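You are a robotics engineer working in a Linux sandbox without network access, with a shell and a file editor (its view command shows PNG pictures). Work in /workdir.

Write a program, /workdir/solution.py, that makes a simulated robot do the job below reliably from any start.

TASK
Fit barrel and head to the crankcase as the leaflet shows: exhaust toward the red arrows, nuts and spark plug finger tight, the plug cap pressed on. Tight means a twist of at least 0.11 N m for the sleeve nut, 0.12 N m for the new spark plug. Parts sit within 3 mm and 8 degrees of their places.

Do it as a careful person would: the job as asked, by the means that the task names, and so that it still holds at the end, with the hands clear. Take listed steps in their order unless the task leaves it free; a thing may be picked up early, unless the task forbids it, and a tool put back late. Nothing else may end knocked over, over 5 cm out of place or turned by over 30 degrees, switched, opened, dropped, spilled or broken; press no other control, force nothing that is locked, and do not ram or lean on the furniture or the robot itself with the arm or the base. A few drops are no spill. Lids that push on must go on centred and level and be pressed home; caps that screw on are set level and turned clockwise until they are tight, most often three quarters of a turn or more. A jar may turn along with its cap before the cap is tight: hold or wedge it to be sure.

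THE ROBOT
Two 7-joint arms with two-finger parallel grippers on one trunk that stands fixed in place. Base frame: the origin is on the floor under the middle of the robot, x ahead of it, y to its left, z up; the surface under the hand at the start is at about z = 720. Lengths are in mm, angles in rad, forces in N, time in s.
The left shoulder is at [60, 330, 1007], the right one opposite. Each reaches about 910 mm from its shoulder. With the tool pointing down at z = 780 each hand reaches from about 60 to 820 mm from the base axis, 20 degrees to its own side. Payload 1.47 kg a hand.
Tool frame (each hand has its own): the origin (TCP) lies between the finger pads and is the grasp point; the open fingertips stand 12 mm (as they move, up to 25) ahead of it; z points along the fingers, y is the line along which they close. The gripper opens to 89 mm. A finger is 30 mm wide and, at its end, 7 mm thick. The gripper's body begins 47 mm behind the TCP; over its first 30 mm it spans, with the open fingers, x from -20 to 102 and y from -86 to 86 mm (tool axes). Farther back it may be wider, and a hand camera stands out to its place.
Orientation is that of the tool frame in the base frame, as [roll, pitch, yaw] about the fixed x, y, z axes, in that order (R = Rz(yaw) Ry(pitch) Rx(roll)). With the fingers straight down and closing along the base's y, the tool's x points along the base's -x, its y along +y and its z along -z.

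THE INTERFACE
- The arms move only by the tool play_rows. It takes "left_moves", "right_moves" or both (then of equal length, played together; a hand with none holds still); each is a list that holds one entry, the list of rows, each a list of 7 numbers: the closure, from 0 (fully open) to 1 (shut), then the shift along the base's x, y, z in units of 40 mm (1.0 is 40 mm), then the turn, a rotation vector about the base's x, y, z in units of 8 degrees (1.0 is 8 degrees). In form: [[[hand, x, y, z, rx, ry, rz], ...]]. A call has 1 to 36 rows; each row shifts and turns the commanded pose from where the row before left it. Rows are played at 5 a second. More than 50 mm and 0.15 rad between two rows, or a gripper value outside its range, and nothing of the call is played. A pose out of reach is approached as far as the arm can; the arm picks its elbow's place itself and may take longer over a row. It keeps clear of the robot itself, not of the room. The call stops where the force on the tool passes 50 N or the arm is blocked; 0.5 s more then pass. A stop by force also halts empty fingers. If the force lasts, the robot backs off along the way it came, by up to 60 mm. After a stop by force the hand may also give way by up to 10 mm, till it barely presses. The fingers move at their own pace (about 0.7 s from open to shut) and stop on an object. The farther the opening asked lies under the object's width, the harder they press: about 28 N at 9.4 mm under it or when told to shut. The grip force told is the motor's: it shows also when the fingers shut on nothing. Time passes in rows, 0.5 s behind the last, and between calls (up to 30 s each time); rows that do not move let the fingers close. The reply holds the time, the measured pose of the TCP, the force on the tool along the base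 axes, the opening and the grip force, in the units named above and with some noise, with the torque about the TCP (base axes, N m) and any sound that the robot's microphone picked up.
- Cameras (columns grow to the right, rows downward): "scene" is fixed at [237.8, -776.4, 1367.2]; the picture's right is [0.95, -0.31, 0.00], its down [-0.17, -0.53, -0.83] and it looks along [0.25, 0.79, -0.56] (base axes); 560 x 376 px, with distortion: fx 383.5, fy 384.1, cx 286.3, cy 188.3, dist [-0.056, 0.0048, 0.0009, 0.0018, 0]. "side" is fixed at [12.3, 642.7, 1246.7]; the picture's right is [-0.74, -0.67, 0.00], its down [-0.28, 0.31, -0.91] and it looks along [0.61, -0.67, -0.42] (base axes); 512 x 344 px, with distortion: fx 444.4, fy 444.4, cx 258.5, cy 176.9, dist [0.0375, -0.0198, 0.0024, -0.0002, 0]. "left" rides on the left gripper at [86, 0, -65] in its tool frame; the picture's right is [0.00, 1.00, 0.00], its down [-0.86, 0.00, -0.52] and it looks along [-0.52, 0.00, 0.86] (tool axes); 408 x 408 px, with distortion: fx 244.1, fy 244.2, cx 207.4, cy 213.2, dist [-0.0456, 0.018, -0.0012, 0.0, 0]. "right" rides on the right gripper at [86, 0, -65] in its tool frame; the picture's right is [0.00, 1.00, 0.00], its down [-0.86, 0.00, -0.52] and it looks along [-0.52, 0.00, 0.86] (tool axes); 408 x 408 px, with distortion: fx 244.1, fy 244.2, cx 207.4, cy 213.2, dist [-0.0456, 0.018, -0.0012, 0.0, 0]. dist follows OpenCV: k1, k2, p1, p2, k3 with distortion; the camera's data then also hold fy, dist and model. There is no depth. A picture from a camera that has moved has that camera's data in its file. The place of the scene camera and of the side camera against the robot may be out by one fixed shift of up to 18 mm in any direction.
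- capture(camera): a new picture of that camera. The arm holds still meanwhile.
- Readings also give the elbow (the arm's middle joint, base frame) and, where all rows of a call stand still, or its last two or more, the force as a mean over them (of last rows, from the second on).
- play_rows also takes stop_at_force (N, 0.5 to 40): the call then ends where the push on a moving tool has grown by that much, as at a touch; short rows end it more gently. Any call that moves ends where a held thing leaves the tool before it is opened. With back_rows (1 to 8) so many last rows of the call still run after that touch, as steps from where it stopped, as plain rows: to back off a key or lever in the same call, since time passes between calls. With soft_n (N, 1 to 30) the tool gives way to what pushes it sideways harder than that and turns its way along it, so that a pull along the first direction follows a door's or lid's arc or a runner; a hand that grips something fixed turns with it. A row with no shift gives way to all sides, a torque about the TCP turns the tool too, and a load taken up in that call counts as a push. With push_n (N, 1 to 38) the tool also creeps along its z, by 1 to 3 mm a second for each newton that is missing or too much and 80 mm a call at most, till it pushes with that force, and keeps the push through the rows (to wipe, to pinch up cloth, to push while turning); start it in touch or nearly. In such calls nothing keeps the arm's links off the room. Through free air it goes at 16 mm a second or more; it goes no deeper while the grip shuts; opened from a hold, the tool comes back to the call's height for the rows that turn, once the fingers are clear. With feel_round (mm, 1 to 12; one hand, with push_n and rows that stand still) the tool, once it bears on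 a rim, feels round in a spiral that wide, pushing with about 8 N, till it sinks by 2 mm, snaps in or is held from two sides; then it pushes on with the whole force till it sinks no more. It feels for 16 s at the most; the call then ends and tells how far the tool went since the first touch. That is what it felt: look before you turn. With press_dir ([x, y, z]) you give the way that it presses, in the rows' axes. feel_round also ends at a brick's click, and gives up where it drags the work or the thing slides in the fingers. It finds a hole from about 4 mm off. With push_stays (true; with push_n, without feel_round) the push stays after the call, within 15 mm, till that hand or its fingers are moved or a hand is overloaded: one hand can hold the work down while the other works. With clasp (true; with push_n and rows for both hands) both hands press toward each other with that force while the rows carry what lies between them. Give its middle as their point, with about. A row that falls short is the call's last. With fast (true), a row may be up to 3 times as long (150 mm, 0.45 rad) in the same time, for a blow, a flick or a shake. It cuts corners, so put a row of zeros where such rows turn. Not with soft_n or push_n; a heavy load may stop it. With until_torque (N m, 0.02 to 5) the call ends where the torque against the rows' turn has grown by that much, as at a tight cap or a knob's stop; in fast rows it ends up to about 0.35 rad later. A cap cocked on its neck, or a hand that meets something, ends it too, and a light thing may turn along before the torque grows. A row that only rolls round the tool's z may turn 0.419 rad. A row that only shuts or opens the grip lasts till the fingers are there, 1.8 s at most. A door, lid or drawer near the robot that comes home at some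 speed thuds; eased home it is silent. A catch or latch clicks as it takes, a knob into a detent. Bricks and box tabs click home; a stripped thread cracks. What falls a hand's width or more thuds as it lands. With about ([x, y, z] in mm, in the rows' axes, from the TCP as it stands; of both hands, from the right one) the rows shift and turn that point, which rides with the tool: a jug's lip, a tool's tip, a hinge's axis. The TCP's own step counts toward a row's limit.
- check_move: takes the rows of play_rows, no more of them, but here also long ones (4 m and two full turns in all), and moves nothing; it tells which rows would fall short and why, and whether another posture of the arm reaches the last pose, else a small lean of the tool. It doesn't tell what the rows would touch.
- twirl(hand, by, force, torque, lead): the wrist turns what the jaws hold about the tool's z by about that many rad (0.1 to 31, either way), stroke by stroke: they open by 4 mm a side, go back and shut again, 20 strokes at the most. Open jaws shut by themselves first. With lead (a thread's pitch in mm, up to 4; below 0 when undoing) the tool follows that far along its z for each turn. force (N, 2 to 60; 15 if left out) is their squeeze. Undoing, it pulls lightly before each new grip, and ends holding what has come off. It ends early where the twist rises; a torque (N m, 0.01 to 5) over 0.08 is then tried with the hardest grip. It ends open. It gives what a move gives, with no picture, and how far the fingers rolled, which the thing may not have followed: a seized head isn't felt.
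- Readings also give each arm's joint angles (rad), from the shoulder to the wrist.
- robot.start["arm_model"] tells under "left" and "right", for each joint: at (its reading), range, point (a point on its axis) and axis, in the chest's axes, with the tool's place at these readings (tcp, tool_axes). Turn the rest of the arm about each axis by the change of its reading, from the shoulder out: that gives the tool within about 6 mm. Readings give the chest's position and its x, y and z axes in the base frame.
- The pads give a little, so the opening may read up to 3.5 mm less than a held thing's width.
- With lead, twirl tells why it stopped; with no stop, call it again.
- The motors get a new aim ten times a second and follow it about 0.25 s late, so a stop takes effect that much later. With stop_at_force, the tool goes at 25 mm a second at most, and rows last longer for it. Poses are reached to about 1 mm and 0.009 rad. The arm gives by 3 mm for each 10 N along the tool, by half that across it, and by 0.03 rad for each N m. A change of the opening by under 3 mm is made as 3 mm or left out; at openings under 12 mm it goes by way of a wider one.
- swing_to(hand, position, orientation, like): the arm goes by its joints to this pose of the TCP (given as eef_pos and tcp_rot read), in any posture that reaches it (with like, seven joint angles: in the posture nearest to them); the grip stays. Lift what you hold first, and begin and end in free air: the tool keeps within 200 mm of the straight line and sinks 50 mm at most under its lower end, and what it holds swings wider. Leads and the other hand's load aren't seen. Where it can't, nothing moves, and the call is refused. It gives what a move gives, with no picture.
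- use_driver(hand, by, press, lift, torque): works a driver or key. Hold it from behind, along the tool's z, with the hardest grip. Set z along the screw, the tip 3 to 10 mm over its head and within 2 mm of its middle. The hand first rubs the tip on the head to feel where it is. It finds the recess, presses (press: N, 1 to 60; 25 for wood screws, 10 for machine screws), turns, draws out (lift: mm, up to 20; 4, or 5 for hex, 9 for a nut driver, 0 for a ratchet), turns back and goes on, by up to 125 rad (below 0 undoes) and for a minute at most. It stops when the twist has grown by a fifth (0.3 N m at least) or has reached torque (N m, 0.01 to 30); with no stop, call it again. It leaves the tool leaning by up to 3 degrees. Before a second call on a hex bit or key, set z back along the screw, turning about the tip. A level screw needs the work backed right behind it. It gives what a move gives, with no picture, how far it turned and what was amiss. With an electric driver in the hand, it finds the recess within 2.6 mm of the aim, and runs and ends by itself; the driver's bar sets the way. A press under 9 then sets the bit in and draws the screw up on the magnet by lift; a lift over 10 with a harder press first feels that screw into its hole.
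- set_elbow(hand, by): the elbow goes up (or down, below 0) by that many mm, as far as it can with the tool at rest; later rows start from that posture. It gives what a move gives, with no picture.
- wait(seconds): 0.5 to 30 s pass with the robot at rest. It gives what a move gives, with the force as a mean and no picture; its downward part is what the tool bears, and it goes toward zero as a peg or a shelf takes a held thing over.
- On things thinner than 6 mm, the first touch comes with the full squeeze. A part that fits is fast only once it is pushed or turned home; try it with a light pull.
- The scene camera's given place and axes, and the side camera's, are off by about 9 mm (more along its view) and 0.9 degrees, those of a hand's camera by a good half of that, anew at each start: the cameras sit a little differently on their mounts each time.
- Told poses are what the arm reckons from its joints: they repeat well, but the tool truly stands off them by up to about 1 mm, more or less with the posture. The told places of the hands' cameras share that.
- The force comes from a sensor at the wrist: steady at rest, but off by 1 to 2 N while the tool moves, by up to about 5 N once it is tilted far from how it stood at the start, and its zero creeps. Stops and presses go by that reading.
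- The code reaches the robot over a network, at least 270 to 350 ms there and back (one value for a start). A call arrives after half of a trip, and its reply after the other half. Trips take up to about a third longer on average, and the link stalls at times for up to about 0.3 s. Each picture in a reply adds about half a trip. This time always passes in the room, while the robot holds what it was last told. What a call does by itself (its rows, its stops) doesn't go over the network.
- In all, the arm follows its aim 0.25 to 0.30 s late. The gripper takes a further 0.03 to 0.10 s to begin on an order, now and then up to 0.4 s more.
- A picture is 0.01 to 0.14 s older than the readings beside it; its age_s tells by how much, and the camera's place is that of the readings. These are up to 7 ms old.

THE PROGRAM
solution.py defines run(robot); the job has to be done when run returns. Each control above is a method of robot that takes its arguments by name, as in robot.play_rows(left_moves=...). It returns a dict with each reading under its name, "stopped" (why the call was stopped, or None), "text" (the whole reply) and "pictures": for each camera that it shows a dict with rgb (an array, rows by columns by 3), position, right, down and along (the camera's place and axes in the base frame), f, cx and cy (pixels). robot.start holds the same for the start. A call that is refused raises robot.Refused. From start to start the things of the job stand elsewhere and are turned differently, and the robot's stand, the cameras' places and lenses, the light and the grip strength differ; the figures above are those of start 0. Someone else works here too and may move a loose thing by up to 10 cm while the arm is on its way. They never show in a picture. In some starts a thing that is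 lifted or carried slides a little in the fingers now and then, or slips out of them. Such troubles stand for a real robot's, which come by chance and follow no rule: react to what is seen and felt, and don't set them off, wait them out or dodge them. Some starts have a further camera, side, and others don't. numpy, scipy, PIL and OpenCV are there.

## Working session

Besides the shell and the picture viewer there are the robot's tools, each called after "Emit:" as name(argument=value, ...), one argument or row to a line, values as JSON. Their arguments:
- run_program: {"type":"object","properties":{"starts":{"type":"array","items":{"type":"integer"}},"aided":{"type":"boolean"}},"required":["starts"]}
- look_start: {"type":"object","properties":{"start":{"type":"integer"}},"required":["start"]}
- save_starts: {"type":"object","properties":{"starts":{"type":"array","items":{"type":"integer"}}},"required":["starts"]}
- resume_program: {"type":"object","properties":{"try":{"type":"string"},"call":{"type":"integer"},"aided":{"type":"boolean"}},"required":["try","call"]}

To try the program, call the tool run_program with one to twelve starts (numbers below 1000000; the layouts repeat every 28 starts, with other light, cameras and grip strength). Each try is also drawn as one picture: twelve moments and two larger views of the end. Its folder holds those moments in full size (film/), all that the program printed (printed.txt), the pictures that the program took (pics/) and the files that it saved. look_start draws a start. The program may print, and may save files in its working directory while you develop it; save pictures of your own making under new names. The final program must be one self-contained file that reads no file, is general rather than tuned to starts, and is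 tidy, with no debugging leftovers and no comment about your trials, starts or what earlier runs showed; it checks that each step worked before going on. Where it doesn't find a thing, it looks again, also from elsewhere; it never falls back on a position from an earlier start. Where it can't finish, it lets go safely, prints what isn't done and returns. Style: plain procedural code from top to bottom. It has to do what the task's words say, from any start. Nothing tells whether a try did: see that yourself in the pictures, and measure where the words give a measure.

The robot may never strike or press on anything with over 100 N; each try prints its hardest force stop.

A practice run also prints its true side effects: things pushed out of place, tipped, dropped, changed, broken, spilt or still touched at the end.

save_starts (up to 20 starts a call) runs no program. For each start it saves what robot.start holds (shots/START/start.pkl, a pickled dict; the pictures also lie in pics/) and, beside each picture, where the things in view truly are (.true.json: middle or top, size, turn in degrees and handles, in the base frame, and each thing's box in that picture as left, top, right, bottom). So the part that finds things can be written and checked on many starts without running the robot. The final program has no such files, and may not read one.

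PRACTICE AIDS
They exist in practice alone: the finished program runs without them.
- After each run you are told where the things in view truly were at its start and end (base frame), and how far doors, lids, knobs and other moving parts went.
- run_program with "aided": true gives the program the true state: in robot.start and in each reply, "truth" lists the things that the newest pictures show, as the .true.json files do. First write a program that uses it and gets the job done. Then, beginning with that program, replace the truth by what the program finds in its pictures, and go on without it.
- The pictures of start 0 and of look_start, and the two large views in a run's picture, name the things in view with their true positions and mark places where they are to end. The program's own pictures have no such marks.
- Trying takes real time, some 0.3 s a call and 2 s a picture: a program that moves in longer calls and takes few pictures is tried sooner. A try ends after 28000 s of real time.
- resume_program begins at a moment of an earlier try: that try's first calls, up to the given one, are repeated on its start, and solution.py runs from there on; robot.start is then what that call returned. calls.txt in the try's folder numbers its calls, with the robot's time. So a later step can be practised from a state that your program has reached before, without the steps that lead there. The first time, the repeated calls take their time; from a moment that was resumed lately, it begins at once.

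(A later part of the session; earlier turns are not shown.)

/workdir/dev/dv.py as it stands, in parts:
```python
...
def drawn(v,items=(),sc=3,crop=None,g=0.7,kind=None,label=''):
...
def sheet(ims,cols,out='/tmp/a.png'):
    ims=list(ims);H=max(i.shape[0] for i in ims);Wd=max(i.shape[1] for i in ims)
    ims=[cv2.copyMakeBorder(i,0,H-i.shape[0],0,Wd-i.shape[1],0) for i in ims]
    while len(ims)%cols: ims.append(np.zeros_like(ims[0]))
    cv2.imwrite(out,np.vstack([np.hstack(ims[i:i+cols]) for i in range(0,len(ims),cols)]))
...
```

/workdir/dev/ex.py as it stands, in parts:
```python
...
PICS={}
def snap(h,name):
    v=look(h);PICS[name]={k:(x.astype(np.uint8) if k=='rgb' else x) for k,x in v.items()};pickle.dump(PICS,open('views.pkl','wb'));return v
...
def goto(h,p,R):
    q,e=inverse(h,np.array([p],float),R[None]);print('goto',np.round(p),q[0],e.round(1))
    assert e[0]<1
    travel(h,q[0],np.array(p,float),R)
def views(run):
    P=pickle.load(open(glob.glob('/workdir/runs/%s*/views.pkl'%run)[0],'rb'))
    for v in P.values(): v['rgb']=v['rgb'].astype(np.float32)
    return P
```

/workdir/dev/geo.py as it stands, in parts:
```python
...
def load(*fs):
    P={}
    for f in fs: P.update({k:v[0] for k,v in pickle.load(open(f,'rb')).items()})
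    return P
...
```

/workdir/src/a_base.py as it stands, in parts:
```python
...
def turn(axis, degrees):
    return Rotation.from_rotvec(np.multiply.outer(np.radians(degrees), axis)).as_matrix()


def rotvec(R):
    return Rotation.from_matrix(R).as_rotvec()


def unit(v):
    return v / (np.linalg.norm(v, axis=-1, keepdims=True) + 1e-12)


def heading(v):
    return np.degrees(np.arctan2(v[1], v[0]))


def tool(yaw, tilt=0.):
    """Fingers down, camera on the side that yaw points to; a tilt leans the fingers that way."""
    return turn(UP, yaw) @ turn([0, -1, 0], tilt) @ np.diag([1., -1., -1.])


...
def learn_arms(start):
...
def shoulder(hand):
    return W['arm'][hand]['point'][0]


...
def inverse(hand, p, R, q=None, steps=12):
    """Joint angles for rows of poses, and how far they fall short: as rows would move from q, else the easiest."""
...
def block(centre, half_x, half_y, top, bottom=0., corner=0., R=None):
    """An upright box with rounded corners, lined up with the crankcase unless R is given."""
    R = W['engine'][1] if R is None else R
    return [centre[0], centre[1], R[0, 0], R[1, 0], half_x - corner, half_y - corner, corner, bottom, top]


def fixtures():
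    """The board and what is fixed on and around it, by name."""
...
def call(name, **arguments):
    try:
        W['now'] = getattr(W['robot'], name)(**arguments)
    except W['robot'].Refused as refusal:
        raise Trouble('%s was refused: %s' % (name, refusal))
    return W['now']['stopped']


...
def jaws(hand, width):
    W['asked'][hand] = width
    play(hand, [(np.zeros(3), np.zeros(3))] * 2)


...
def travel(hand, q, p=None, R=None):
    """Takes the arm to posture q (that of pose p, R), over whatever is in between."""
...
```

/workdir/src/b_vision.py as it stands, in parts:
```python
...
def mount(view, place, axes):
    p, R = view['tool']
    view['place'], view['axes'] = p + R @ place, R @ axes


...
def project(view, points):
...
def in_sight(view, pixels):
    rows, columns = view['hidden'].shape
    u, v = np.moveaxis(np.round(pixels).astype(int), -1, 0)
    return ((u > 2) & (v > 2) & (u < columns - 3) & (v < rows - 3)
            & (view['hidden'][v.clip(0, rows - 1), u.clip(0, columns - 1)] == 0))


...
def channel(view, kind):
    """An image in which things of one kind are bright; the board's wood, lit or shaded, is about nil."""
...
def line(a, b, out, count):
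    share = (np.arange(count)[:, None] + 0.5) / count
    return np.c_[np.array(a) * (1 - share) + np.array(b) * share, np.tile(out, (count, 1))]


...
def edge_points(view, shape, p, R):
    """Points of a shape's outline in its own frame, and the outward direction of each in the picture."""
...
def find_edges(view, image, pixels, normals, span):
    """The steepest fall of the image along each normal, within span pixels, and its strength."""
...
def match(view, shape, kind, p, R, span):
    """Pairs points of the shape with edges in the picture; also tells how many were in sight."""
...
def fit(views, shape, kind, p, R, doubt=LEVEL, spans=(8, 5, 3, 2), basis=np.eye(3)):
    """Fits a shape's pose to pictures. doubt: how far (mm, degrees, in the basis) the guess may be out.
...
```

View /tmp/a.png

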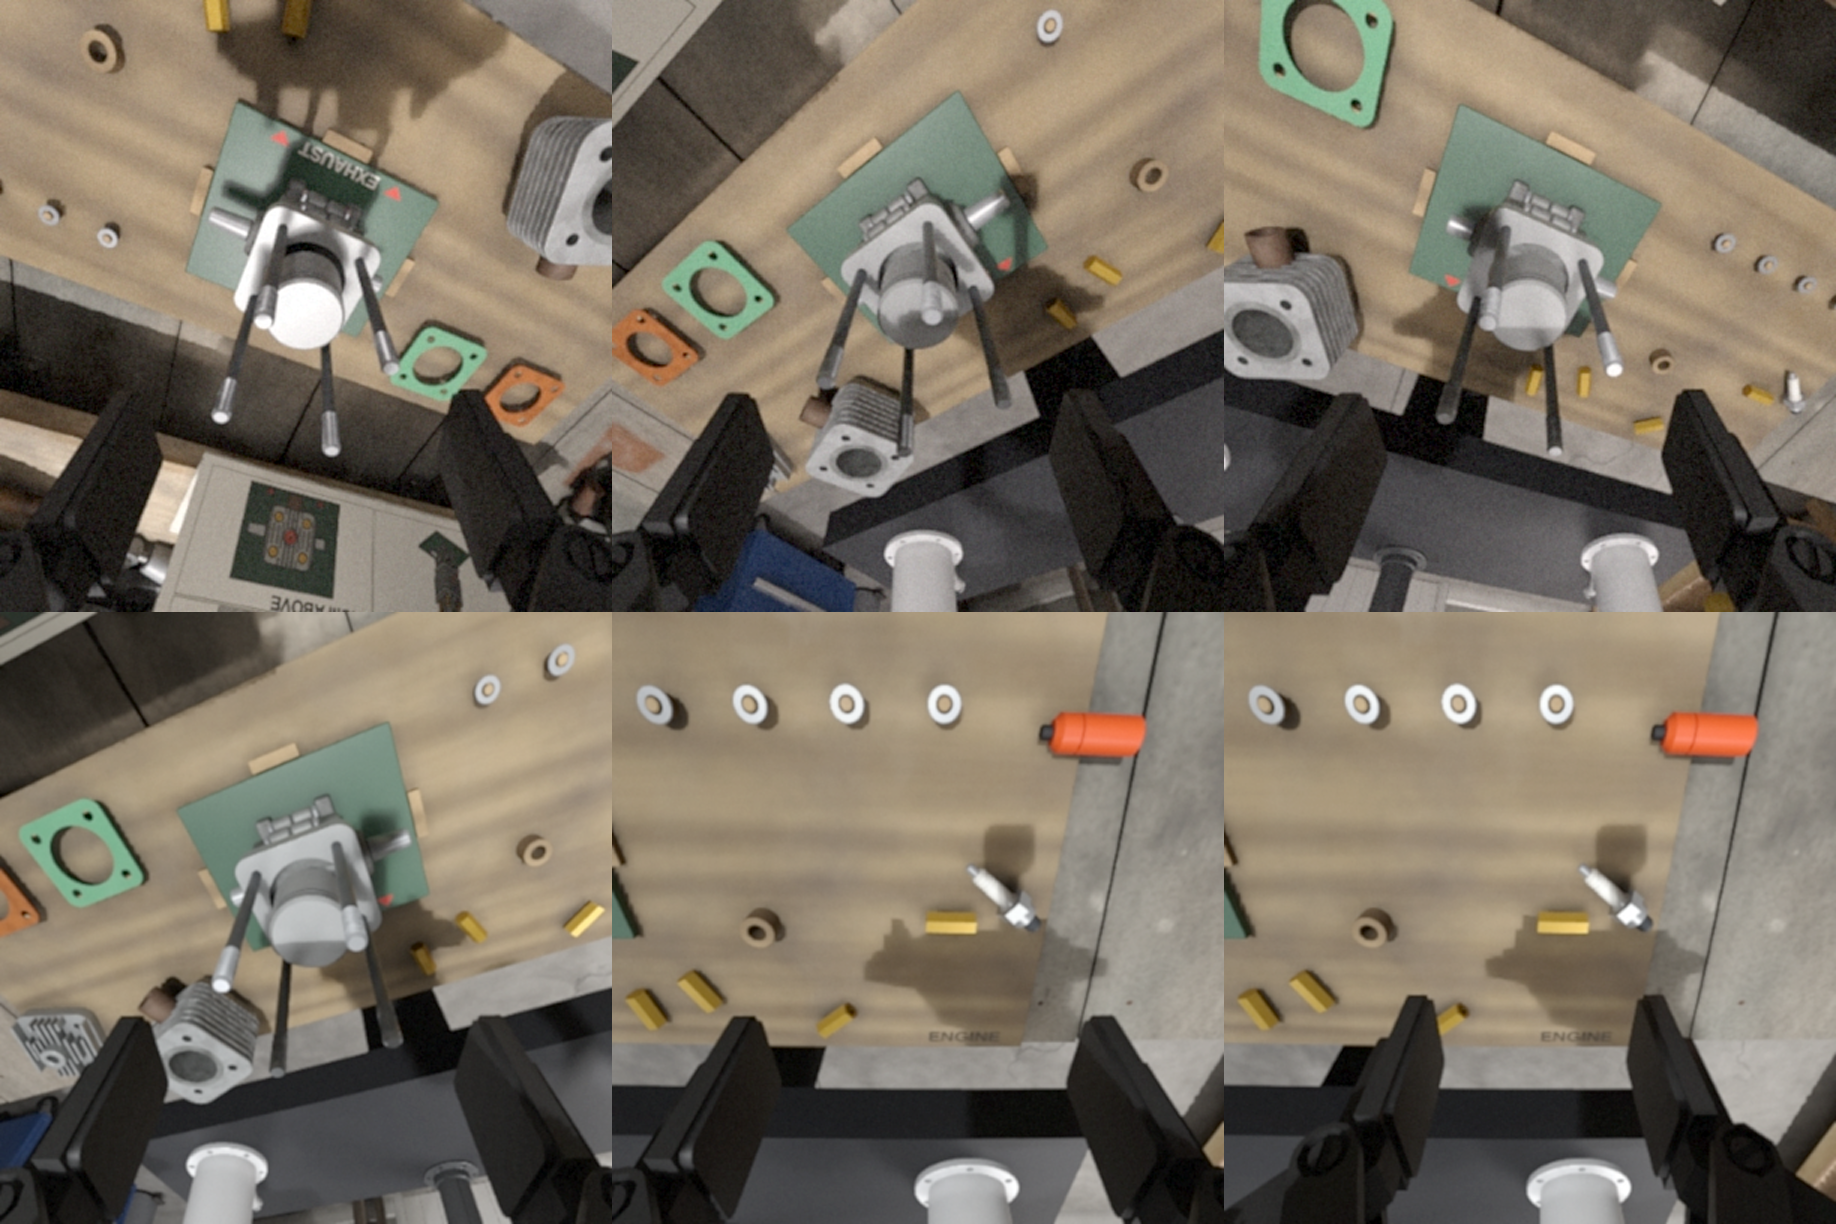

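```bash
cd /workdir; python - <<'E'
s=open('dev/ex.py').read()
s=s.replace(";print('goto',np.round(p),q[0],e.round(1))","")
s+='''
def begin(robot):
    W['robot']=robot;W['dice']=np.random.default_rng(0);W['now']=dict(robot.start);learn_arms(robot.start)
    t=robot.start['truth'];t=t['things'] if isinstance(t,dict) else t
    c=[np.array(a['centre'][:2])-d for n,d in (('crankcase',(0,0)),('base gasket',(70,185)),('head gasket',(70,300))) for a in t if a['name']==n][0]
    W['engine']=(np.array([c[0],c[1],0.]),np.eye(3));W['fixtures']=fixtures();W['blocks']={'stack':block(at(0,0,0),45,45,940,800,16)}
    W['load']={h:np.zeros((0,4)) for h in HANDS};W['asked']={h:OPEN for h in HANDS}
    W['home']={h:inverse(h,np.array([shoulder(h)*[1,1.3,1]+[260,0,90]]),tool(0)[None])[0][0] for h in HANDS}
    for h in HANDS: travel(h,W['home'][h])
    PICS['engine']=dict(rgb=np.zeros(1),c=c)
'''
open('dev/ex.py','w').write(s)
E
cat > solution.py <<'E'
exec(open('/workdir/dev/ex.py').read())
def run(robot):
    begin(robot)
    for h in HANDS:
        rad=heading(at(0,0,0)-shoulder(h))
        for k,dy in enumerate((-130,-45,45,130)):
            R=tool(rad+dy,15);p=at(0,0,975)+turn(UP,rad+dy)@[-45,0,0]
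            try: goto(h,p,R)
            except Exception as e: print('fail',e);continue
            snap(h,'%s c%d'%(h,k))
        s=1 if h=='left' else -1
        try:
            goto(h,at(0,-260,810) if h=='right' else at(40,-170,830),tool(-10 if h=='right' else -30,35))
            for w in (88.8,60,30,10): jaws(h,w);call('wait',seconds=.5);snap(h,'%s f%d'%(h,w))
        except Exception as e: print('fail',e)
        jaws(h,OPEN);travel(h,W['home'][h])
E
```

```text
(no output)
```

Emit:
run_program(
  starts=[2,8,12,19],
  aided=true,
)

```text
start 2: the program ran to its end; ended at 90 s after 51 calls; force stops 0; side effects: none; picture: runs/016_start2/film.png
truly, at the start (base frame, mm): base gasket middle [563.0, 210.0, 745.0], turned -90.0 degrees; cylinder barrel middle [426.0, 205.0, 773.0], turned -90.0 degrees; head gasket middle [563.0, 325.0, 745.0], turned -90.0 degrees; finned head middle [396.0, 325.0, 751.0], turned -153.0 degrees; washer middle [563.0, -135.0, 743.0], turned -90.0 degrees; washer middle [563.0, -185.0, 743.0], turned -90.0 degrees; washer middle [563.0, -235.0, 743.0], turned -90.0 degrees; washer middle [563.0, -285.0, 743.0], turned -90.0 degrees; sleeve nut middle [466.0, -130.0, 739.0], turned 145.0 degrees; sleeve nut middle [608.0, -11.0, 739.0], turned 50.0 degrees; sleeve nut middle [421.0, -279.0, 739.0], turned -104.0 degrees; sleeve nut middle [460.0, -329.0, 739.0], turned 137.0 degrees; new spark plug middle [390.0, -73.0, 742.0], turned 103.0 degrees; plug cap middle [353.0, -204.0, 742.0], turned -116.0 degrees; crankcase middle [493.0, 25.0, 835.0], turned -90.0 degrees; leaflet middle [742.0, 215.0, 995.0], turned -90.0 degrees
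truly, at the end (base frame, mm): base gasket middle [563.0, 210.0, 745.0], turned -90.0 degrees; cylinder barrel middle [426.0, 205.0, 773.0], turned -90.0 degrees; head gasket middle [563.0, 325.0, 745.0], turned -90.0 degrees; finned head middle [396.0, 325.0, 751.0], turned -153.0 degrees; washer middle [563.0, -135.0, 743.0], turned -90.0 degrees; washer middle [563.0, -185.0, 743.0], turned -90.0 degrees; washer middle [563.0, -235.0, 743.0], turned -90.0 degrees; washer middle [563.0, -285.0, 743.0], turned -90.0 degrees; sleeve nut middle [466.0, -130.0, 739.0], turned 145.0 degrees; sleeve nut middle [608.0, -11.0, 739.0], turned 50.0 degrees; sleeve nut middle [421.0, -279.0, 739.0], turned -104.0 degrees; sleeve nut middle [460.0, -329.0, 739.0], turned 137.0 degrees; new spark plug middle [390.0, -73.0, 742.0], turned 103.0 degrees; plug cap middle [353.0, -204.0, 742.0], turned -116.0 degrees; spark plug middle [641.0, 551.0, 926.0], turned -90.0 degrees

start 8: the program ran to its end; ended at 86 s after 51 calls; force stops 0; side effects: none; picture: runs/016_start8/film.png
truly, at the start (base frame, mm): base gasket middle [563.0, 210.0, 745.0], turned -90.0 degrees; cylinder barrel middle [426.0, 205.0, 773.0], turned -90.0 degrees; head gasket middle [563.0, 325.0, 745.0], turned -90.0 degrees; finned head middle [384.0, 379.0, 751.0], turned 58.0 degrees; washer middle [563.0, -135.0, 743.0], turned -90.0 degrees; washer middle [563.0, -185.0, 743.0], turned -90.0 degrees; washer middle [563.0, -235.0, 743.0], turned -90.0 degrees; washer middle [563.0, -285.0, 743.0], turned -90.0 degrees; sleeve nut middle [363.0, -113.0, 739.0], turned 129.0 degrees; sleeve nut middle [501.0, -242.0, 739.0], turned 16.0 degrees; sleeve nut middle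 [330.0, -157.0, 739.0], turned 129.0 degrees; sleeve nut middle [465.0, -241.0, 739.0], turned 54.0 degrees; new spark plug middle [448.0, -351.0, 742.0], turned -140.0 degrees; plug cap middle [496.0, -161.0, 742.0], turned 106.0 degrees; crankcase middle [493.0, 25.0, 835.0], turned -90.0 degrees; leaflet middle [742.0, 215.0, 995.0], turned -90.0 degrees
truly, at the end (base frame, mm): base gasket middle [563.0, 210.0, 745.0], turned -90.0 degrees; cylinder barrel middle [426.0, 205.0, 773.0], turned -90.0 degrees; head gasket middle [563.0, 325.0, 745.0], turned -90.0 degrees; finned head middle [384.0, 379.0, 751.0], turned 58.0 degrees; washer middle [563.0, -135.0, 743.0], turned -90.0 degrees; washer middle [563.0, -185.0, 743.0], turned -90.0 degrees; washer middle [563.0, -235.0, 743.0], turned -90.0 degrees; washer middle [563.0, -285.0, 743.0], turned -90.0 degrees; sleeve nut middle [363.0, -113.0, 739.0], turned 129.0 degrees; sleeve nut middle [501.0, -242.0, 739.0], turned 16.0 degrees; sleeve nut middle [330.0, -157.0, 739.0], turned 129.0 degrees; sleeve nut middle [465.0, -241.0, 739.0], turned 54.0 degrees; new spark plug middle [448.0, -351.0, 742.0], turned -140.0 degrees; plug cap middle [496.0, -161.0, 742.0], turned 106.0 degrees; spark plug middle [641.0, 551.0, 926.0], turned -90.0 degrees

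start 12: the program ran to its end; ended at 88 s after 52 calls; force stops 0; side effects: none; picture: runs/016_start12/film.png
truly, at the start (base frame, mm): base gasket middle [563.0, 210.0, 745.0], turned -90.0 degrees; cylinder barrel middle [400.0, 202.0, 773.0], turned 176.0 degrees; head gasket middle [563.0, 325.0, 745.0], turned -90.0 degrees; finned head middle [359.0, 335.0, 751.0], turned -156.0 degrees; washer middle [563.0, -135.0, 743.0], turned -90.0 degrees; washer middle [563.0, -185.0, 743.0], turned -90.0 degrees; washer middle [563.0, -235.0, 743.0], turned -90.0 degrees; washer middle [563.0, -285.0, 743.0], turned -90.0 degrees; sleeve nut middle [381.0, 47.0, 739.0], turned 109.0 degrees; sleeve nut middle [435.0, -258.0, 739.0], turned -88.0 degrees; sleeve nut middle [355.0, -134.0, 739.0], turned 15.0 degrees; sleeve nut middle [382.0, -302.0, 739.0], turned -63.0 degrees; new spark plug middle [393.0, -247.0, 742.0], turned -146.0 degrees; plug cap middle [598.0, 6.0, 742.0], turned 122.0 degrees; leaflet middle [725.0, 219.0, 995.0], turned -89.0 degrees; crankcase middle [493.0, 25.0, 835.0], turned -90.0 degrees
truly, at the end (base frame, mm): base gasket middle [563.0, 210.0, 745.0], turned -90.0 degrees; cylinder barrel middle [400.0, 202.0, 773.0], turned 176.0 degrees; head gasket middle [563.0, 325.0, 745.0], turned -90.0 degrees; finned head middle [359.0, 335.0, 751.0], turned -156.0 degrees; washer middle [563.0, -135.0, 743.0], turned -90.0 degrees; washer middle [563.0, -185.0, 743.0], turned -90.0 degrees; washer middle [563.0, -235.0, 743.0], turned -90.0 degrees; washer middle [563.0, -285.0, 743.0], turned -90.0 degrees; sleeve nut middle [381.0, 47.0, 739.0], turned 109.0 degrees; sleeve nut middle [435.0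, -258.0, 739.0], turned -88.0 degrees; sleeve nut middle [355.0, -134.0, 739.0], turned 15.0 degrees; sleeve nut middle [382.0, -302.0, 739.0], turned -63.0 degrees; new spark plug middle [393.0, -247.0, 742.0], turned -146.0 degrees; plug cap middle [598.0, 6.0, 742.0], turned 122.0 degrees; spark plug middle [641.0, 551.0, 926.0], turned -90.0 degrees

start 19: the program ran to its end; ended at 92 s after 53 calls; force stops 0; side effects: none; picture: runs/016_start19/film.png
truly, at the start (base frame, mm): base gasket middle [563.0, 210.0, 745.0], turned -90.0 degrees; cylinder barrel middle [399.0, 214.0, 773.0], turned 63.0 degrees; head gasket middle [563.0, 325.0, 745.0], turned -90.0 degrees; finned head middle [436.0, 382.0, 751.0], turned 171.0 degrees; washer middle [563.0, -135.0, 743.0], turned -90.0 degrees; washer middle [563.0, -185.0, 743.0], turned -90.0 degrees; washer middle [563.0, -235.0, 743.0], turned -90.0 degrees; washer middle [563.0, -285.0, 743.0], turned -90.0 degrees; sleeve nut middle [398.0, -273.0, 739.0], turned 67.0 degrees; sleeve nut middle [459.0, -193.0, 739.0], turned -114.0 degrees; sleeve nut middle [607.0, -106.0, 739.0], turned -89.0 degrees; sleeve nut middle [388.0, -148.0, 739.0], turned 41.0 degrees; new spark plug middle [361.0, -189.0, 742.0], turned 171.0 degrees; plug cap middle [476.0, -320.0, 742.0], turned -18.0 degrees; crankcase middle [493.0, 25.0, 835.0], turned -90.0 degrees; engine board middle [463.0, 25.0, 734.0], turned -90.0 degrees
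truly, at the end (base frame, mm): base gasket middle [563.0, 210.0, 745.0], turned -90.0 degrees; cylinder barrel middle [399.0, 214.0, 773.0], turned 63.0 degrees; head gasket middle [563.0, 325.0, 745.0], turned -90.0 degrees; finned head middle [436.0, 382.0, 751.0], turned 171.0 degrees; washer middle [563.0, -135.0, 743.0], turned -90.0 degrees; washer middle [563.0, -185.0, 743.0], turned -90.0 degrees; washer middle [563.0, -235.0, 743.0], turned -90.0 degrees; washer middle [563.0, -285.0, 743.0], turned -90.0 degrees; sleeve nut middle [398.0, -273.0, 739.0], turned 67.0 degrees; sleeve nut middle [459.0, -193.0, 739.0], turned -114.0 degrees; sleeve nut middle [607.0, -106.0, 739.0], turned -89.0 degrees; sleeve nut middle [388.0, -148.0, 739.0], turned 41.0 degrees; new spark plug middle [361.0, -189.0, 742.0], turned 171.0 degrees; plug cap middle [476.0, -320.0, 742.0], turned -18.0 degrees; spark plug middle [641.0, 551.0, 926.0], turned -90.0 degrees
```

```bash
cd /workdir; cat > /tmp/cal.py <<'E'
exec(open('/workdir/dev/ex.py').read())
import sys
box=np.array([(x,y,z) for x in(-75,75) for y in(-90,90) for z in(-8,0)],float)
PL=[box]
def bundle(V,c,usepic):
    base=[]
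    for v in V:
        p,R=v['tool']
        base.append((v['place'].copy(),v['axes'].copy()))
    nomR=Rotation.from_matrix([v['tool'][1].T@v['axes'] for v in V]).mean().as_matrix()
    def setv(x):
        for v,(pl,ax) in zip(V,base):
            p,R=v['tool']
            if usepic: v['place']=pl+R@x[:3];v['axes']=R@Rotation.from_rotvec(np.radians(x[3:6])).as_matrix()@R.T@ax
            else: mount(v,np.array([86,0,-65])+x[:3],Rotation.from_rotvec(np.radians(x[3:6])).as_matrix()@nomR)
    x=np.zeros(10+3*len(V))
    def obj(x,i): return np.array([c[0],c[1],740.])+x[6:9]+x[10+3*i:13+3*i],turn(UP,x[9])
    for span in (10,6,3,2,2):
        setv(x);prs=[match(v,PL,'green',*obj(x,i),span) for i,v in enumerate(V)]
        def res(x):
            setv(x)
            r=[((project(v,pr[0]@obj(x,i)[1].T+obj(x,i)[0])-pr[2])*pr[1]).sum(1)/0.3 for i,(v,pr) in enumerate(zip(V,prs))]
            return np.concatenate(r)
        def f(x):
            r=res(x);s=span/2;return np.r_[np.sign(r)*s*np.sqrt(np.log1p((r/s)**2)),x[:3]/5,x[3:6]/.5,x[6:8]/2,x[8]/1,x[9]/.5,x[10:]/0.2]
        x=least_squares(f,x,max_nfev=8).x
    r=res(x)*.3
    for v,(pl,ax) in zip(V,base): v['place'],v['axes']=pl,ax
    return x,np.median(np.abs(r)),nomR
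if __name__=='__main__':
  out={}
  for run in ('016_start2','016_start8','016_start12','016_start19'):
    P=views(run);c=P['engine']['c']
    for h in HANDS:
        V=[P[k] for k in P if k.startswith(h+' c')]
        d=np.array([v['place']-v['tool'][0]-v['tool'][1]@[86,0,-65] for v in V]);print(run,h,'pic-tcp',d.mean(0),d.std(0))
        for up in (0,1):
            x,m,nomR=bundle(V,c,up);print('  ',up,x[:6],x[6:10],'perview',x[10:].std().round(2),m.round(2));out[run,h,up]=(x,nomR)
  pickle.dump(out,open('/tmp/cal.pkl','wb'))
E
python /tmp/cal.py
```

```text
016_start2 left pic-tcp [-0.53 -0.65 -0.64] [0.39 0.43 0.34]
   0 [ -1.04   1.84 -10.83  -0.04   0.34   0.02] [ 0.05  0.31 -0.37  0.09] perview 0.2 0.14
   1 [ -0.86   0.66 -11.38  -0.22   0.25  -0.  ] [-0.21 -0.52 -0.44  0.06] perview 0.05 0.13
016_start2 right pic-tcp [ 1.41  0.35 -0.41] [0.64 0.38 0.26]
   0 [-7.87 -1.16  9.42 -0.08  0.15 -0.1 ] [-0.62  0.41  0.45 -0.1 ] perview 0.12 0.12
   1 [-8.44 -1.49  8.9  -0.1   0.16 -0.13] [ 0.73  0.73  0.39 -0.08] perview 0.09 0.1
016_start8 left pic-tcp [-0.12  0.56 -0.69] [0.47 0.45 0.17]
   0 [-8.12 -3.22  8.8  -0.18 -0.37 -0.17] [-0.3  -0.33  0.41 -0.16] perview 0.27 0.11
   1 [-8.61 -3.42  7.99 -0.18 -0.35 -0.18] [-0.42 -0.13  0.4  -0.15] perview 0.06 0.1
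016_start8 right pic-tcp [-0.   -1.43 -0.22] [0.3  0.58 0.12]
   0 [-2.4   0.87 -2.73 -0.41  0.26 -0.02] [-0.91  1.05 -0.1   0.07] perview 0.15 0.11
   1 [-2.72  0.58 -3.04 -0.46  0.23 -0.03] [-0.85 -0.83 -0.1   0.06] perview 0.11 0.11
016_start12 left pic-tcp [-0.03 -0.81 -0.42] [0.25 0.47 0.14]
   0 [-4.54 -1.25  1.26  0.07 -0.07  0.17] [-0.2  -0.22  0.11  0.16] perview 0.13 0.11
   1 [-4.39 -1.68  0.93  0.03 -0.14  0.17] [-0.03 -0.83  0.08  0.15] perview 0.05 0.11
016_start12 right pic-tcp [ 0.99  0.63 -0.28] [0.25 0.62 0.13]
   0 [-2.83 -0.14 -3.25 -0.23  0.52 -0.01] [-0.19  0.05 -0.13 -0.01] perview 0.17 0.18
   1 [-2.66 -0.52 -3.51 -0.28  0.41 -0.06] [ 0.76  0.59 -0.1   0.01] perview 0.06 0.17
016_start19 left pic-tcp [ 0.33  0.65 -0.38] [0.32 0.39 0.15]
   0 [-1.72  4.87 -0.56  0.28 -0.11  0.07] [-0.14  0.11 -0.01  0.03] perview 0.09 0.12
   1 [-1.66  4.33 -0.88  0.22 -0.18  0.06] [ 0.36  1.29 -0.03  0.01] perview 0.05 0.12
016_start19 right pic-tcp [-0.82 -0.31 -0.26] [0.18 0.25 0.25]
   0 [-4.87 -5.46  4.75  0.11 -0.08 -0.19] [-0.07 -0.51  0.23 -0.2 ] perview 0.2 0.14
   1 [-4.74 -5.74  4.55  0.05 -0.14 -0.2 ] [-0.78 -0.07  0.22 -0.21] perview 0.07 0.12
```

```bash
cd /workdir; cat > /tmp/t.py <<'E'
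exec(open('/workdir/dev/ex.py').read())
import json
P=views('014');J=sorted(glob.glob('/workdir/runs/014_start0/pics/*right.json'));print(len(J),len(P))
for k,v in P.items():
    p,R=v['tool'];want=p+R@[86,0,-65]
    d=min((np.array(json.load(open(j))['position'])-want for j in J),key=np.linalg.norm);print(k,p,d)
E
python /tmp/t.py
cat > /tmp/t2.py <<'E'
exec(open('/tmp/cal.py').read().split("if __name__")[0])
C=pickle.load(open('/tmp/cal.pkl','rb'))
def toolview(v,x,nomR):
    u=dict(v);u['tool']=(np.zeros(3),np.eye(3));mount(u,np.array([86,0,-65])+x[:3],Rotation.from_rotvec(np.radians(x[3:6])).as_matrix()@nomR);u['hidden']=0*u['hidden'];return u
def fingers(w):
    h,e=w/2,tip(w);rows=[]
    for s in (1,-1):
        for a,b,out,n in (((9,h,e),(-9,h,e),(0,-1,0),12),((-15,h,e-6),(-15,h,e-26),(0,-1,0),12),((15,h+7,e-4),(15,h+7,e-15),(0,1,0),10),((15,h+2.5,e),(15,h+6,e),(0,0,1),4),((15,h+12,e-19),(15,h+12,e-34),(0,1,0),10),((15,h+8.5,e-17),(15,h+11,e-17),(0,0,1),4)):
            m=np.array([1,s,1]);a,b,out=a*m,b*m,out*m;rows.append(np.c_[line(a,b,out,n),np.tile(unit(b-a),(n,1))])
    return np.vstack(rows)
if __name__=='__main__':
  ims=[]
  for run,h in (('016_start19','right'),('016_start12','left')):
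    P=views(run)
    for w in (88,30):
        v=toolview(P['%s f%d'%(h,w)],*C[run,h,0]);pc=np.array([0,-v['width']/2-3,tip(v['width'])-14])
        ims.append(drawn(v,[(fingers(v['width']),np.zeros(3),np.eye(3))],sc=5,crop=(65,*project(v,pc)),g=.5))
  sheet(ims,2)
E
python /tmp/t2.py
```

```text
10 9
w_look [ 612.1 -185.3  791.2] [-1.46 -0.87 -0.96]
w_grip [ 612.4 -183.6  765.5] [-0.34 -0.73 -0.3 ]
w_hover [568.7 -52.1 970.2] [-0.47 -0.55 -0.47]
w_hover2 [570.9 -50.  963. ] [-0.73 -0.63 -0.19]
w_down [570.9 -50.  961.8] [-0.43 -0.73 -0.39]
w_done [ 570.5  -50.  1001.3] [-0.03 -0.63  0.31]
n_look [ 501.7 -174.4  806.7] [ 0.04 -0.35 -0.05]
n_grip [ 502.8 -171.3  760.8] [-0.15 -0.73  0.15]
n_lift [ 502.1 -172.6  801.1] [-0.05 -0.23 -0.05]
```

View /tmp/a.png

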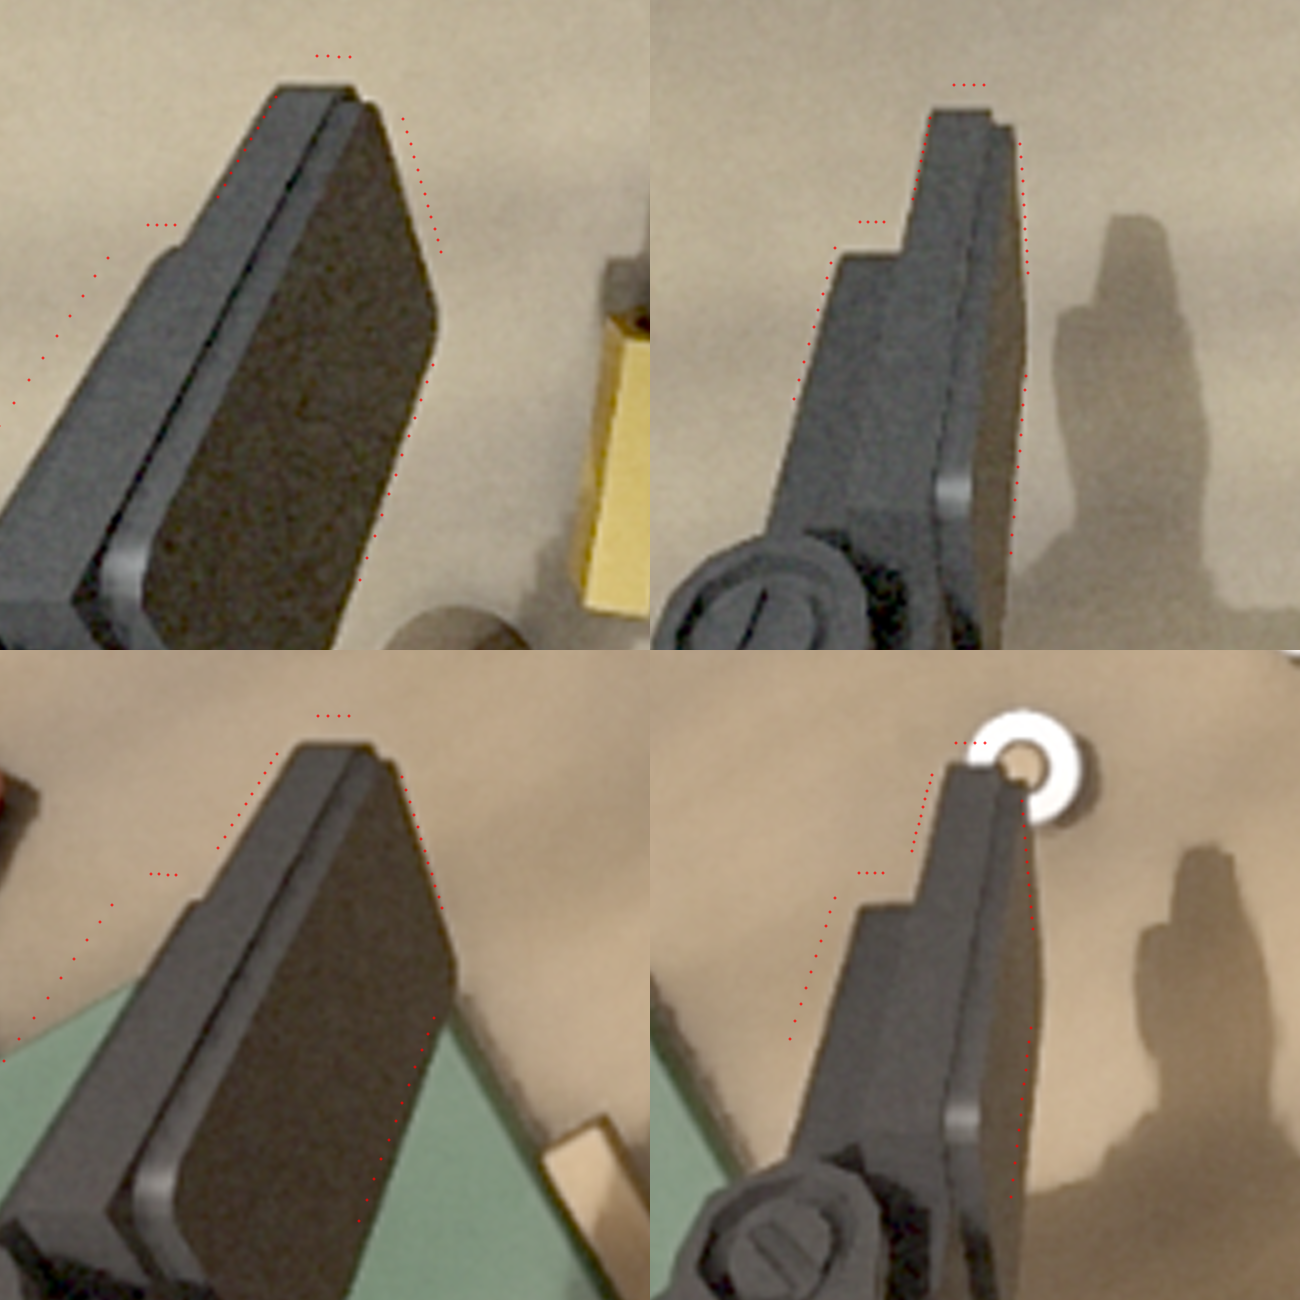

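```bash
cd /workdir; cat > /tmp/t3.py <<'E'
exec(open('/tmp/t2.py').read().split("if __name__")[0])
def fing(w,m):
    h,e=w/2,tip(w);rows=[]
    for s in (1,-1):
        for a,b,out,n in (((9,h+m[0],e+m[1]),(-9,h+m[0],e+m[1]),(0,-1,0),12),((m[2],h+m[3],e-7),(m[2],h+m[3],e-26),(0,-1,0),12),((m[4],h+m[5],e-6),(m[4],h+m[5],e-15),(0,1,0),10),
            ((15+m[6],h+3,e+m[6]),(15+m[6],h+6,e+m[6]),(0,0,1),6),((m[7],h+m[8],e-19),(m[7],h+m[8],e-34),(0,1,0),10)):
            k=np.array([1,s,1]);a,b,out=a*k,b*k,out*k;rows.append(np.c_[line(a,b,out,n),np.tile(unit(b-a),(n,1))])
    return np.vstack(rows)
keys=[(r,h) for r in ('016_start2','016_start8','016_start12','016_start19') for h in HANDS]
PV={r:views(r) for r,_ in keys};WS=(88,60,30)
m=np.array([0,-.5,-15,0,15,7,-1.7,10,12.]);X={k:C[(*k,0)][0][:6].copy() for k in keys}
def pairs(k,w,x,m,span):
    v=toolview(PV[k[0]]['%s f%d'%(k[1],w)],x,C[(*k,0)][1]);F=fing(v['width'],m);pts,nn=edge_points(v,F,np.zeros(3),np.eye(3));px=project(v,pts)
    found,st=find_edges(v,channel(v,'dark'),px,nn,span);ok=(st>.4*np.median(st))&in_sight(v,px);return ok,nn,found
def res(k,w,x,m,pr):
    v=PV[k[0]]['%s f%d'%(k[1],w)];u=toolview({a:v[a] for a in('K','dist','width')}|{'hidden':np.zeros(1)},x,C[(*k,0)][1]);ok,nn,found=pr
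    return ((project(u,fing(v['width'],m)[:,:3])-found)*nn).sum(1)*ok
def rob(r,s): return np.sign(r)*s*np.sqrt(np.log1p((r/s)**2))
if __name__=='__main__':
  for span in (7,3,2):
    PR={(k,w):pairs(k,w,X[k],m,span) for k in keys for w in WS}
    def f(z):
        return np.concatenate([rob(res(k,w,z[9+6*i:15+6*i],z[:9],PR[k,w]),span/5)/.15 for i,k in enumerate(keys) for w in WS]+[(z[9+6*i:15+6*i]-C[(*k,0)][0][:6])/np.array([.6,.6,.6,.15,.15,.15]) for i,k in enumerate(keys)])
    z=least_squares(f,np.concatenate([m]+[X[k] for k in keys]),max_nfev=6).x;m=z[:9]
    for i,k in enumerate(keys): X[k]=z[9+6*i:15+6*i]
    print(m)
  for k in keys:
    print(k,X[k]-C[(*k,0)][0][:6],X[k]-C[(*k,1)][0][:6],[np.median(np.abs(res(k,w,X[k],m,PR[k,w]))).round(2) for w in WS])
  r=np.array([[res(k,w,X[k],m,PR[k,w]) for w in WS] for k in keys]);print(np.array([np.median(r[:,:,a:b],axis=(0,2)) for a,b in zip(np.cumsum([0]+[12,12,10,6,10]*2),np.cumsum([12,12,10,6,10]*2))]).T)
  pickle.dump((m,X),open('/tmp/fing.pkl','wb'))
E
time python /tmp/t3.py
```

```text
Traceback (most recent call last):
  File "/tmp/t3.py", line 1, in <module>
    exec(open('/tmp/t2.py').read().split("if __name__")[0])
    ~~~~^^^^^^^^^^^^^^^^^^^^^^^^^^^^^^^^^^^^^^^^^^^^^^^^^^^
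  File "<string>", line 1
    exec(open('/tmp/cal.py').read().split("
                                          ^
SyntaxError: unterminated string literal (detected at line 1)

real	0m0.029s
user	0m0.028s
sys	0m0.000s
```

```bash
cd /workdir; sed -i '1s/.*/import cal0/' /tmp/t2.py; (sed '/^if __name__/,$d' /tmp/cal.py; sed '1d;/^if __name__/,$d' /tmp/t2.py; sed 1d /tmp/t3.py) > /tmp/t4.py; time python /tmp/t4.py
```

```text
[  0.12  -0.62 -15.95   0.12  14.57   6.81  -1.14   6.69  13.67]
[  0.11  -0.98 -16.04   0.13  14.49   6.8   -1.32   6.5   13.74]
[  0.11  -1.04 -16.03   0.13  14.51   6.8   -1.34   6.52  13.75]
('016_start2', 'left') [-1.16 -2.04  1.4  -0.34  0.04 -0.05] [-1.34 -0.86  1.94 -0.16  0.13 -0.02] [np.float64(0.15), np.float64(0.29), np.float64(0.22)]
('016_start2', 'right') [-1.65 -0.33  1.77  0.04  0.   -0.13] [-1.08  0.    2.3   0.06 -0.01 -0.1 ] [np.float64(0.09), np.float64(0.09), np.float64(0.13)]
('016_start8', 'left') [-1.54 -2.09  1.68 -0.29 -0.01 -0.19] [-1.06 -1.89  2.49 -0.29 -0.03 -0.18] [np.float64(0.07), np.float64(0.06), np.float64(0.09)]
('016_start8', 'right') [-1.64 -0.57  0.97 -0.09  0.09  0.03] [-1.32 -0.28  1.28 -0.04  0.13  0.04] [np.float64(0.08), np.float64(0.12), np.float64(0.07)]
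('016_start12', 'left') [-1.   -1.42  1.02 -0.29  0.    0.1 ] [-1.15 -0.99  1.35 -0.25  0.08  0.1 ] [np.float64(0.12), np.float64(0.08), np.float64(0.12)]
('016_start12', 'right') [-1.22 -1.17  1.47 -0.09 -0.04 -0.03] [-1.39 -0.79  1.73 -0.04  0.08  0.02] [np.float64(0.05), np.float64(0.06), np.float64(0.06)]
('016_start19', 'left') [-1.79 -0.63  1.24 -0.13  0.15  0.  ] [-1.86 -0.09  1.56 -0.07  0.22  0.01] [np.float64(0.06), np.float64(0.12), np.float64(0.13)]
('016_start19', 'right') [-1.43 -0.04  1.89  0.11  0.08 -0.16] [-1.56  0.24  2.08  0.16  0.14 -0.15] [np.float64(0.13), np.float64(0.14), np.float64(0.13)]
[[ 0.01  0.   -0.06  0.04 -0.02  0.    0.    0.04  0.04  0.02]
 [-0.05 -0.06  0.03  0.    0.11 -0.04  0.03  0.04 -0.07  0.03]
 [-0.01  0.   -0.08 -0.02 -0.04  0.03  0.   -0.02 -0.04 -0.01]]
real	0m9.195s
user	0m10.815s
sys	0m0.156s
```

```bash
cd /workdir; cat >> src/b_vision.py <<'E'


def finger_edges(width):
    """The straight edges that the two fingers show to the hand's camera, in the tool frame."""
    half, end, edges = width / 2, tip(width), []
    for side in ([1, 1, 1], [1, -1, 1]):
        for a, b, out, count in (((10, 0.11, -2.14), (-8, 0.11, -2.14), (0, -1, 0), 12),
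                                 ((-14.93, 0.13, -8), (-14.93, 0.13, -27), (0, -1, 0), 12),
                                 ((15.61, 6.8, -7), (15.61, 6.8, -16), (0, 1, 0), 10),
                                 ((14.76, 3, -2.44), (14.76, 6, -2.44), (0, 0, 1), 8),
                                 ((7.62, 13.75, -20), (7.62, 13.75, -35), (0, 1, 0), 10)):
            a, b = (np.add(point, [0, half, end]) * side for point in (a, b))
            edges.append(np.c_[line(a, b, np.multiply(out, side), count), np.tile(unit(b - a), (count, 1))])
    return np.vstack(edges)
E
cat > /tmp/t5.py <<'E'
exec(open('/workdir/dev/ex.py').read())
box=np.array([(x,y,z) for x in(-75,75) for y in(-90,90) for z in(-8,0)],float)
def measure(view):
    p,R=view['tool'];place,axes=R.T@(view['place']-p),R.T@view['axes']
    own=dict(view,place=place,axes=axes,hidden=0*view['hidden']);shape=finger_edges(view['width']);ray=unit(np.array([0,0,15])-place)
    starts=[fit([own],shape,'dark',d*ray+e*np.cross(ray,[0,1,0]),np.eye(3),(8,8,8,0,0,0),(12,8,4)) for d in(-12,-4,4,12) for e in(-4,4)]
    q=max(starts,key=lambda f:f[2])[0]
    q,Q,score=fit([own],shape,'dark',q,np.eye(3),(8,8,8,1.5,1.5,1.5),(3,2,2))
    return Q.T@(place-q),Q.T@axes,score
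m,X=pickle.load(open('/tmp/fing.pkl','rb'));C=pickle.load(open('/tmp/cal.pkl','rb'))
for (r,h),x in X.items():
    P=views(r);pl=np.array([86,0,-65])+x[:3]+[1.1,0,-1.1];ax=Rotation.from_rotvec(np.radians(x[3:])).as_matrix()@C[r,h,0][1];s=''
    for w in (88,60,30):
        t=time.time();p2,a2,sc=measure(P['%s f%d'%(h,w)]);T=np.array([0,0,20])
        s+=' | %s %s %.2f'%(p2+a2@ax.T@(T-pl)-T,np.degrees(rotvec(a2@ax.T)),sc)
    print(s)
    p2,a2,sc=measure(P['%s f88'%h]);out=[]
    for k in P:
        if k.startswith(h+' c'):
            mount(P[k],p2,a2);c=np.r_[P['engine']['c'],740];out.append(fit([P[k]],[box],'green',c,np.eye(3),(20,20,20,0,0,5))[0]-c)
    print('     ',*out)
E
python /tmp/t5.py
```

```text
 | [-0.12 -0.01  0.01] [-0.17 -0.15 -0.18] 0.99 | [-0.16  0.   -0.06] [ 0.22 -0.62  0.09] 0.98 | [-0.02  0.    0.01] [-0.04 -0.3   0.13] 0.99
      [ 0.3   1.24 -1.25] [-0.66  0.97 -0.89] [-0.11 -1.15 -0.56] [ 0.57  0.06 -0.6 ]
 | [-0.   -0.02  0.02] [-0.03  0.04 -0.01] 1.00 | [-0.    0.01 -0.02] [-0.1   0.   -0.14] 0.98 | [-0.06 -0.01 -0.04] [ 0.04 -0.3  -0.05] 1.00
      [-0.57  0.57 -0.22] [-0.6   0.64 -0.16] [-1.11  0.33 -0.33] [-0.23  0.13 -0.57]
 | [ 0.02  0.02 -0.  ] [0.07 0.04 0.09] 0.97 | [ 0.05  0.01 -0.05] [ 0.    0.07 -0.  ] 1.00 | [-0.01 -0.    0.08] [-0.02  0.22  0.03] 0.95
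      [-0.38 -0.69 -0.24] [ 0.53 -0.41 -0.08] [-1.14  0.3  -0.16] [-0.19 -0.49 -0.17]
 | [-0.09 -0.    0.01] [-0.03 -0.12  0.01] 0.97 | [-0.05 -0.02  0.01] [ 0.03 -0.23 -0.09] 1.00 | [ 0.02  0.02 -0.09] [-0.01 -0.19 -0.03] 0.97
      [-0.7   1.66 -0.53] [-1.54  1.29 -0.23] [-0.79  0.11 -0.  ] [-0.67  1.05 -0.23]
 | [ 0.1  -0.04  0.04] [-0.16  0.23 -0.15] 1.00 | [ 0.   -0.   -0.08] [-0.03 -0.   -0.11] 0.99 | [-0.05  0.02  0.12] [-0.07  0.14 -0.01] 1.00
      [-1.55  0.03  0.28] [-0.9  -1.24  0.32] [ 1.26 -0.65  0.5 ] [0.42 0.77 0.51]
 | [-0.01 -0.01  0.02] [-0.02 -0.01 -0.02] 1.00 | [-0.03  0.   -0.01] [-0.02 -0.12 -0.05] 1.00 | [-0.09  0.   -0.01] [ 0.01 -0.32 -0.01] 1.00
      [ 0.22  0.84 -0.51] [-0.14  0.4  -0.65] [-0.67 -0.28 -0.34] [-0.26 -0.77 -0.44]
 | [-0.   -0.02  0.04] [-0.08  0.04 -0.09] 0.87 | [ 0.13  0.01 -0.07] [ 0.03  0.02 -0.  ] 1.00 | [-0.12  0.01  0.02] [-0.09  0.   -0.11] 0.96
      [-0.67  0.33 -0.49] [-0.61 -0.42 -0.4 ] [ 0.29 -0.06 -0.42] [ 0.47  0.53 -0.37]
 | [ 2.92  1.98 -2.53] [ 1.21 -0.97  0.21] 0.60 | [ 0.09 -0.   -0.14] [-0.01  0.09 -0.01] 1.00 | [-0.08  0.01  0.13] [0.   0.08 0.01] 1.00
      [3.78 1.21 2.28] [-1.02  3.01  1.81] [-3.75 -1.9   1.62] [ 0.44 -4.05  2.14]
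```

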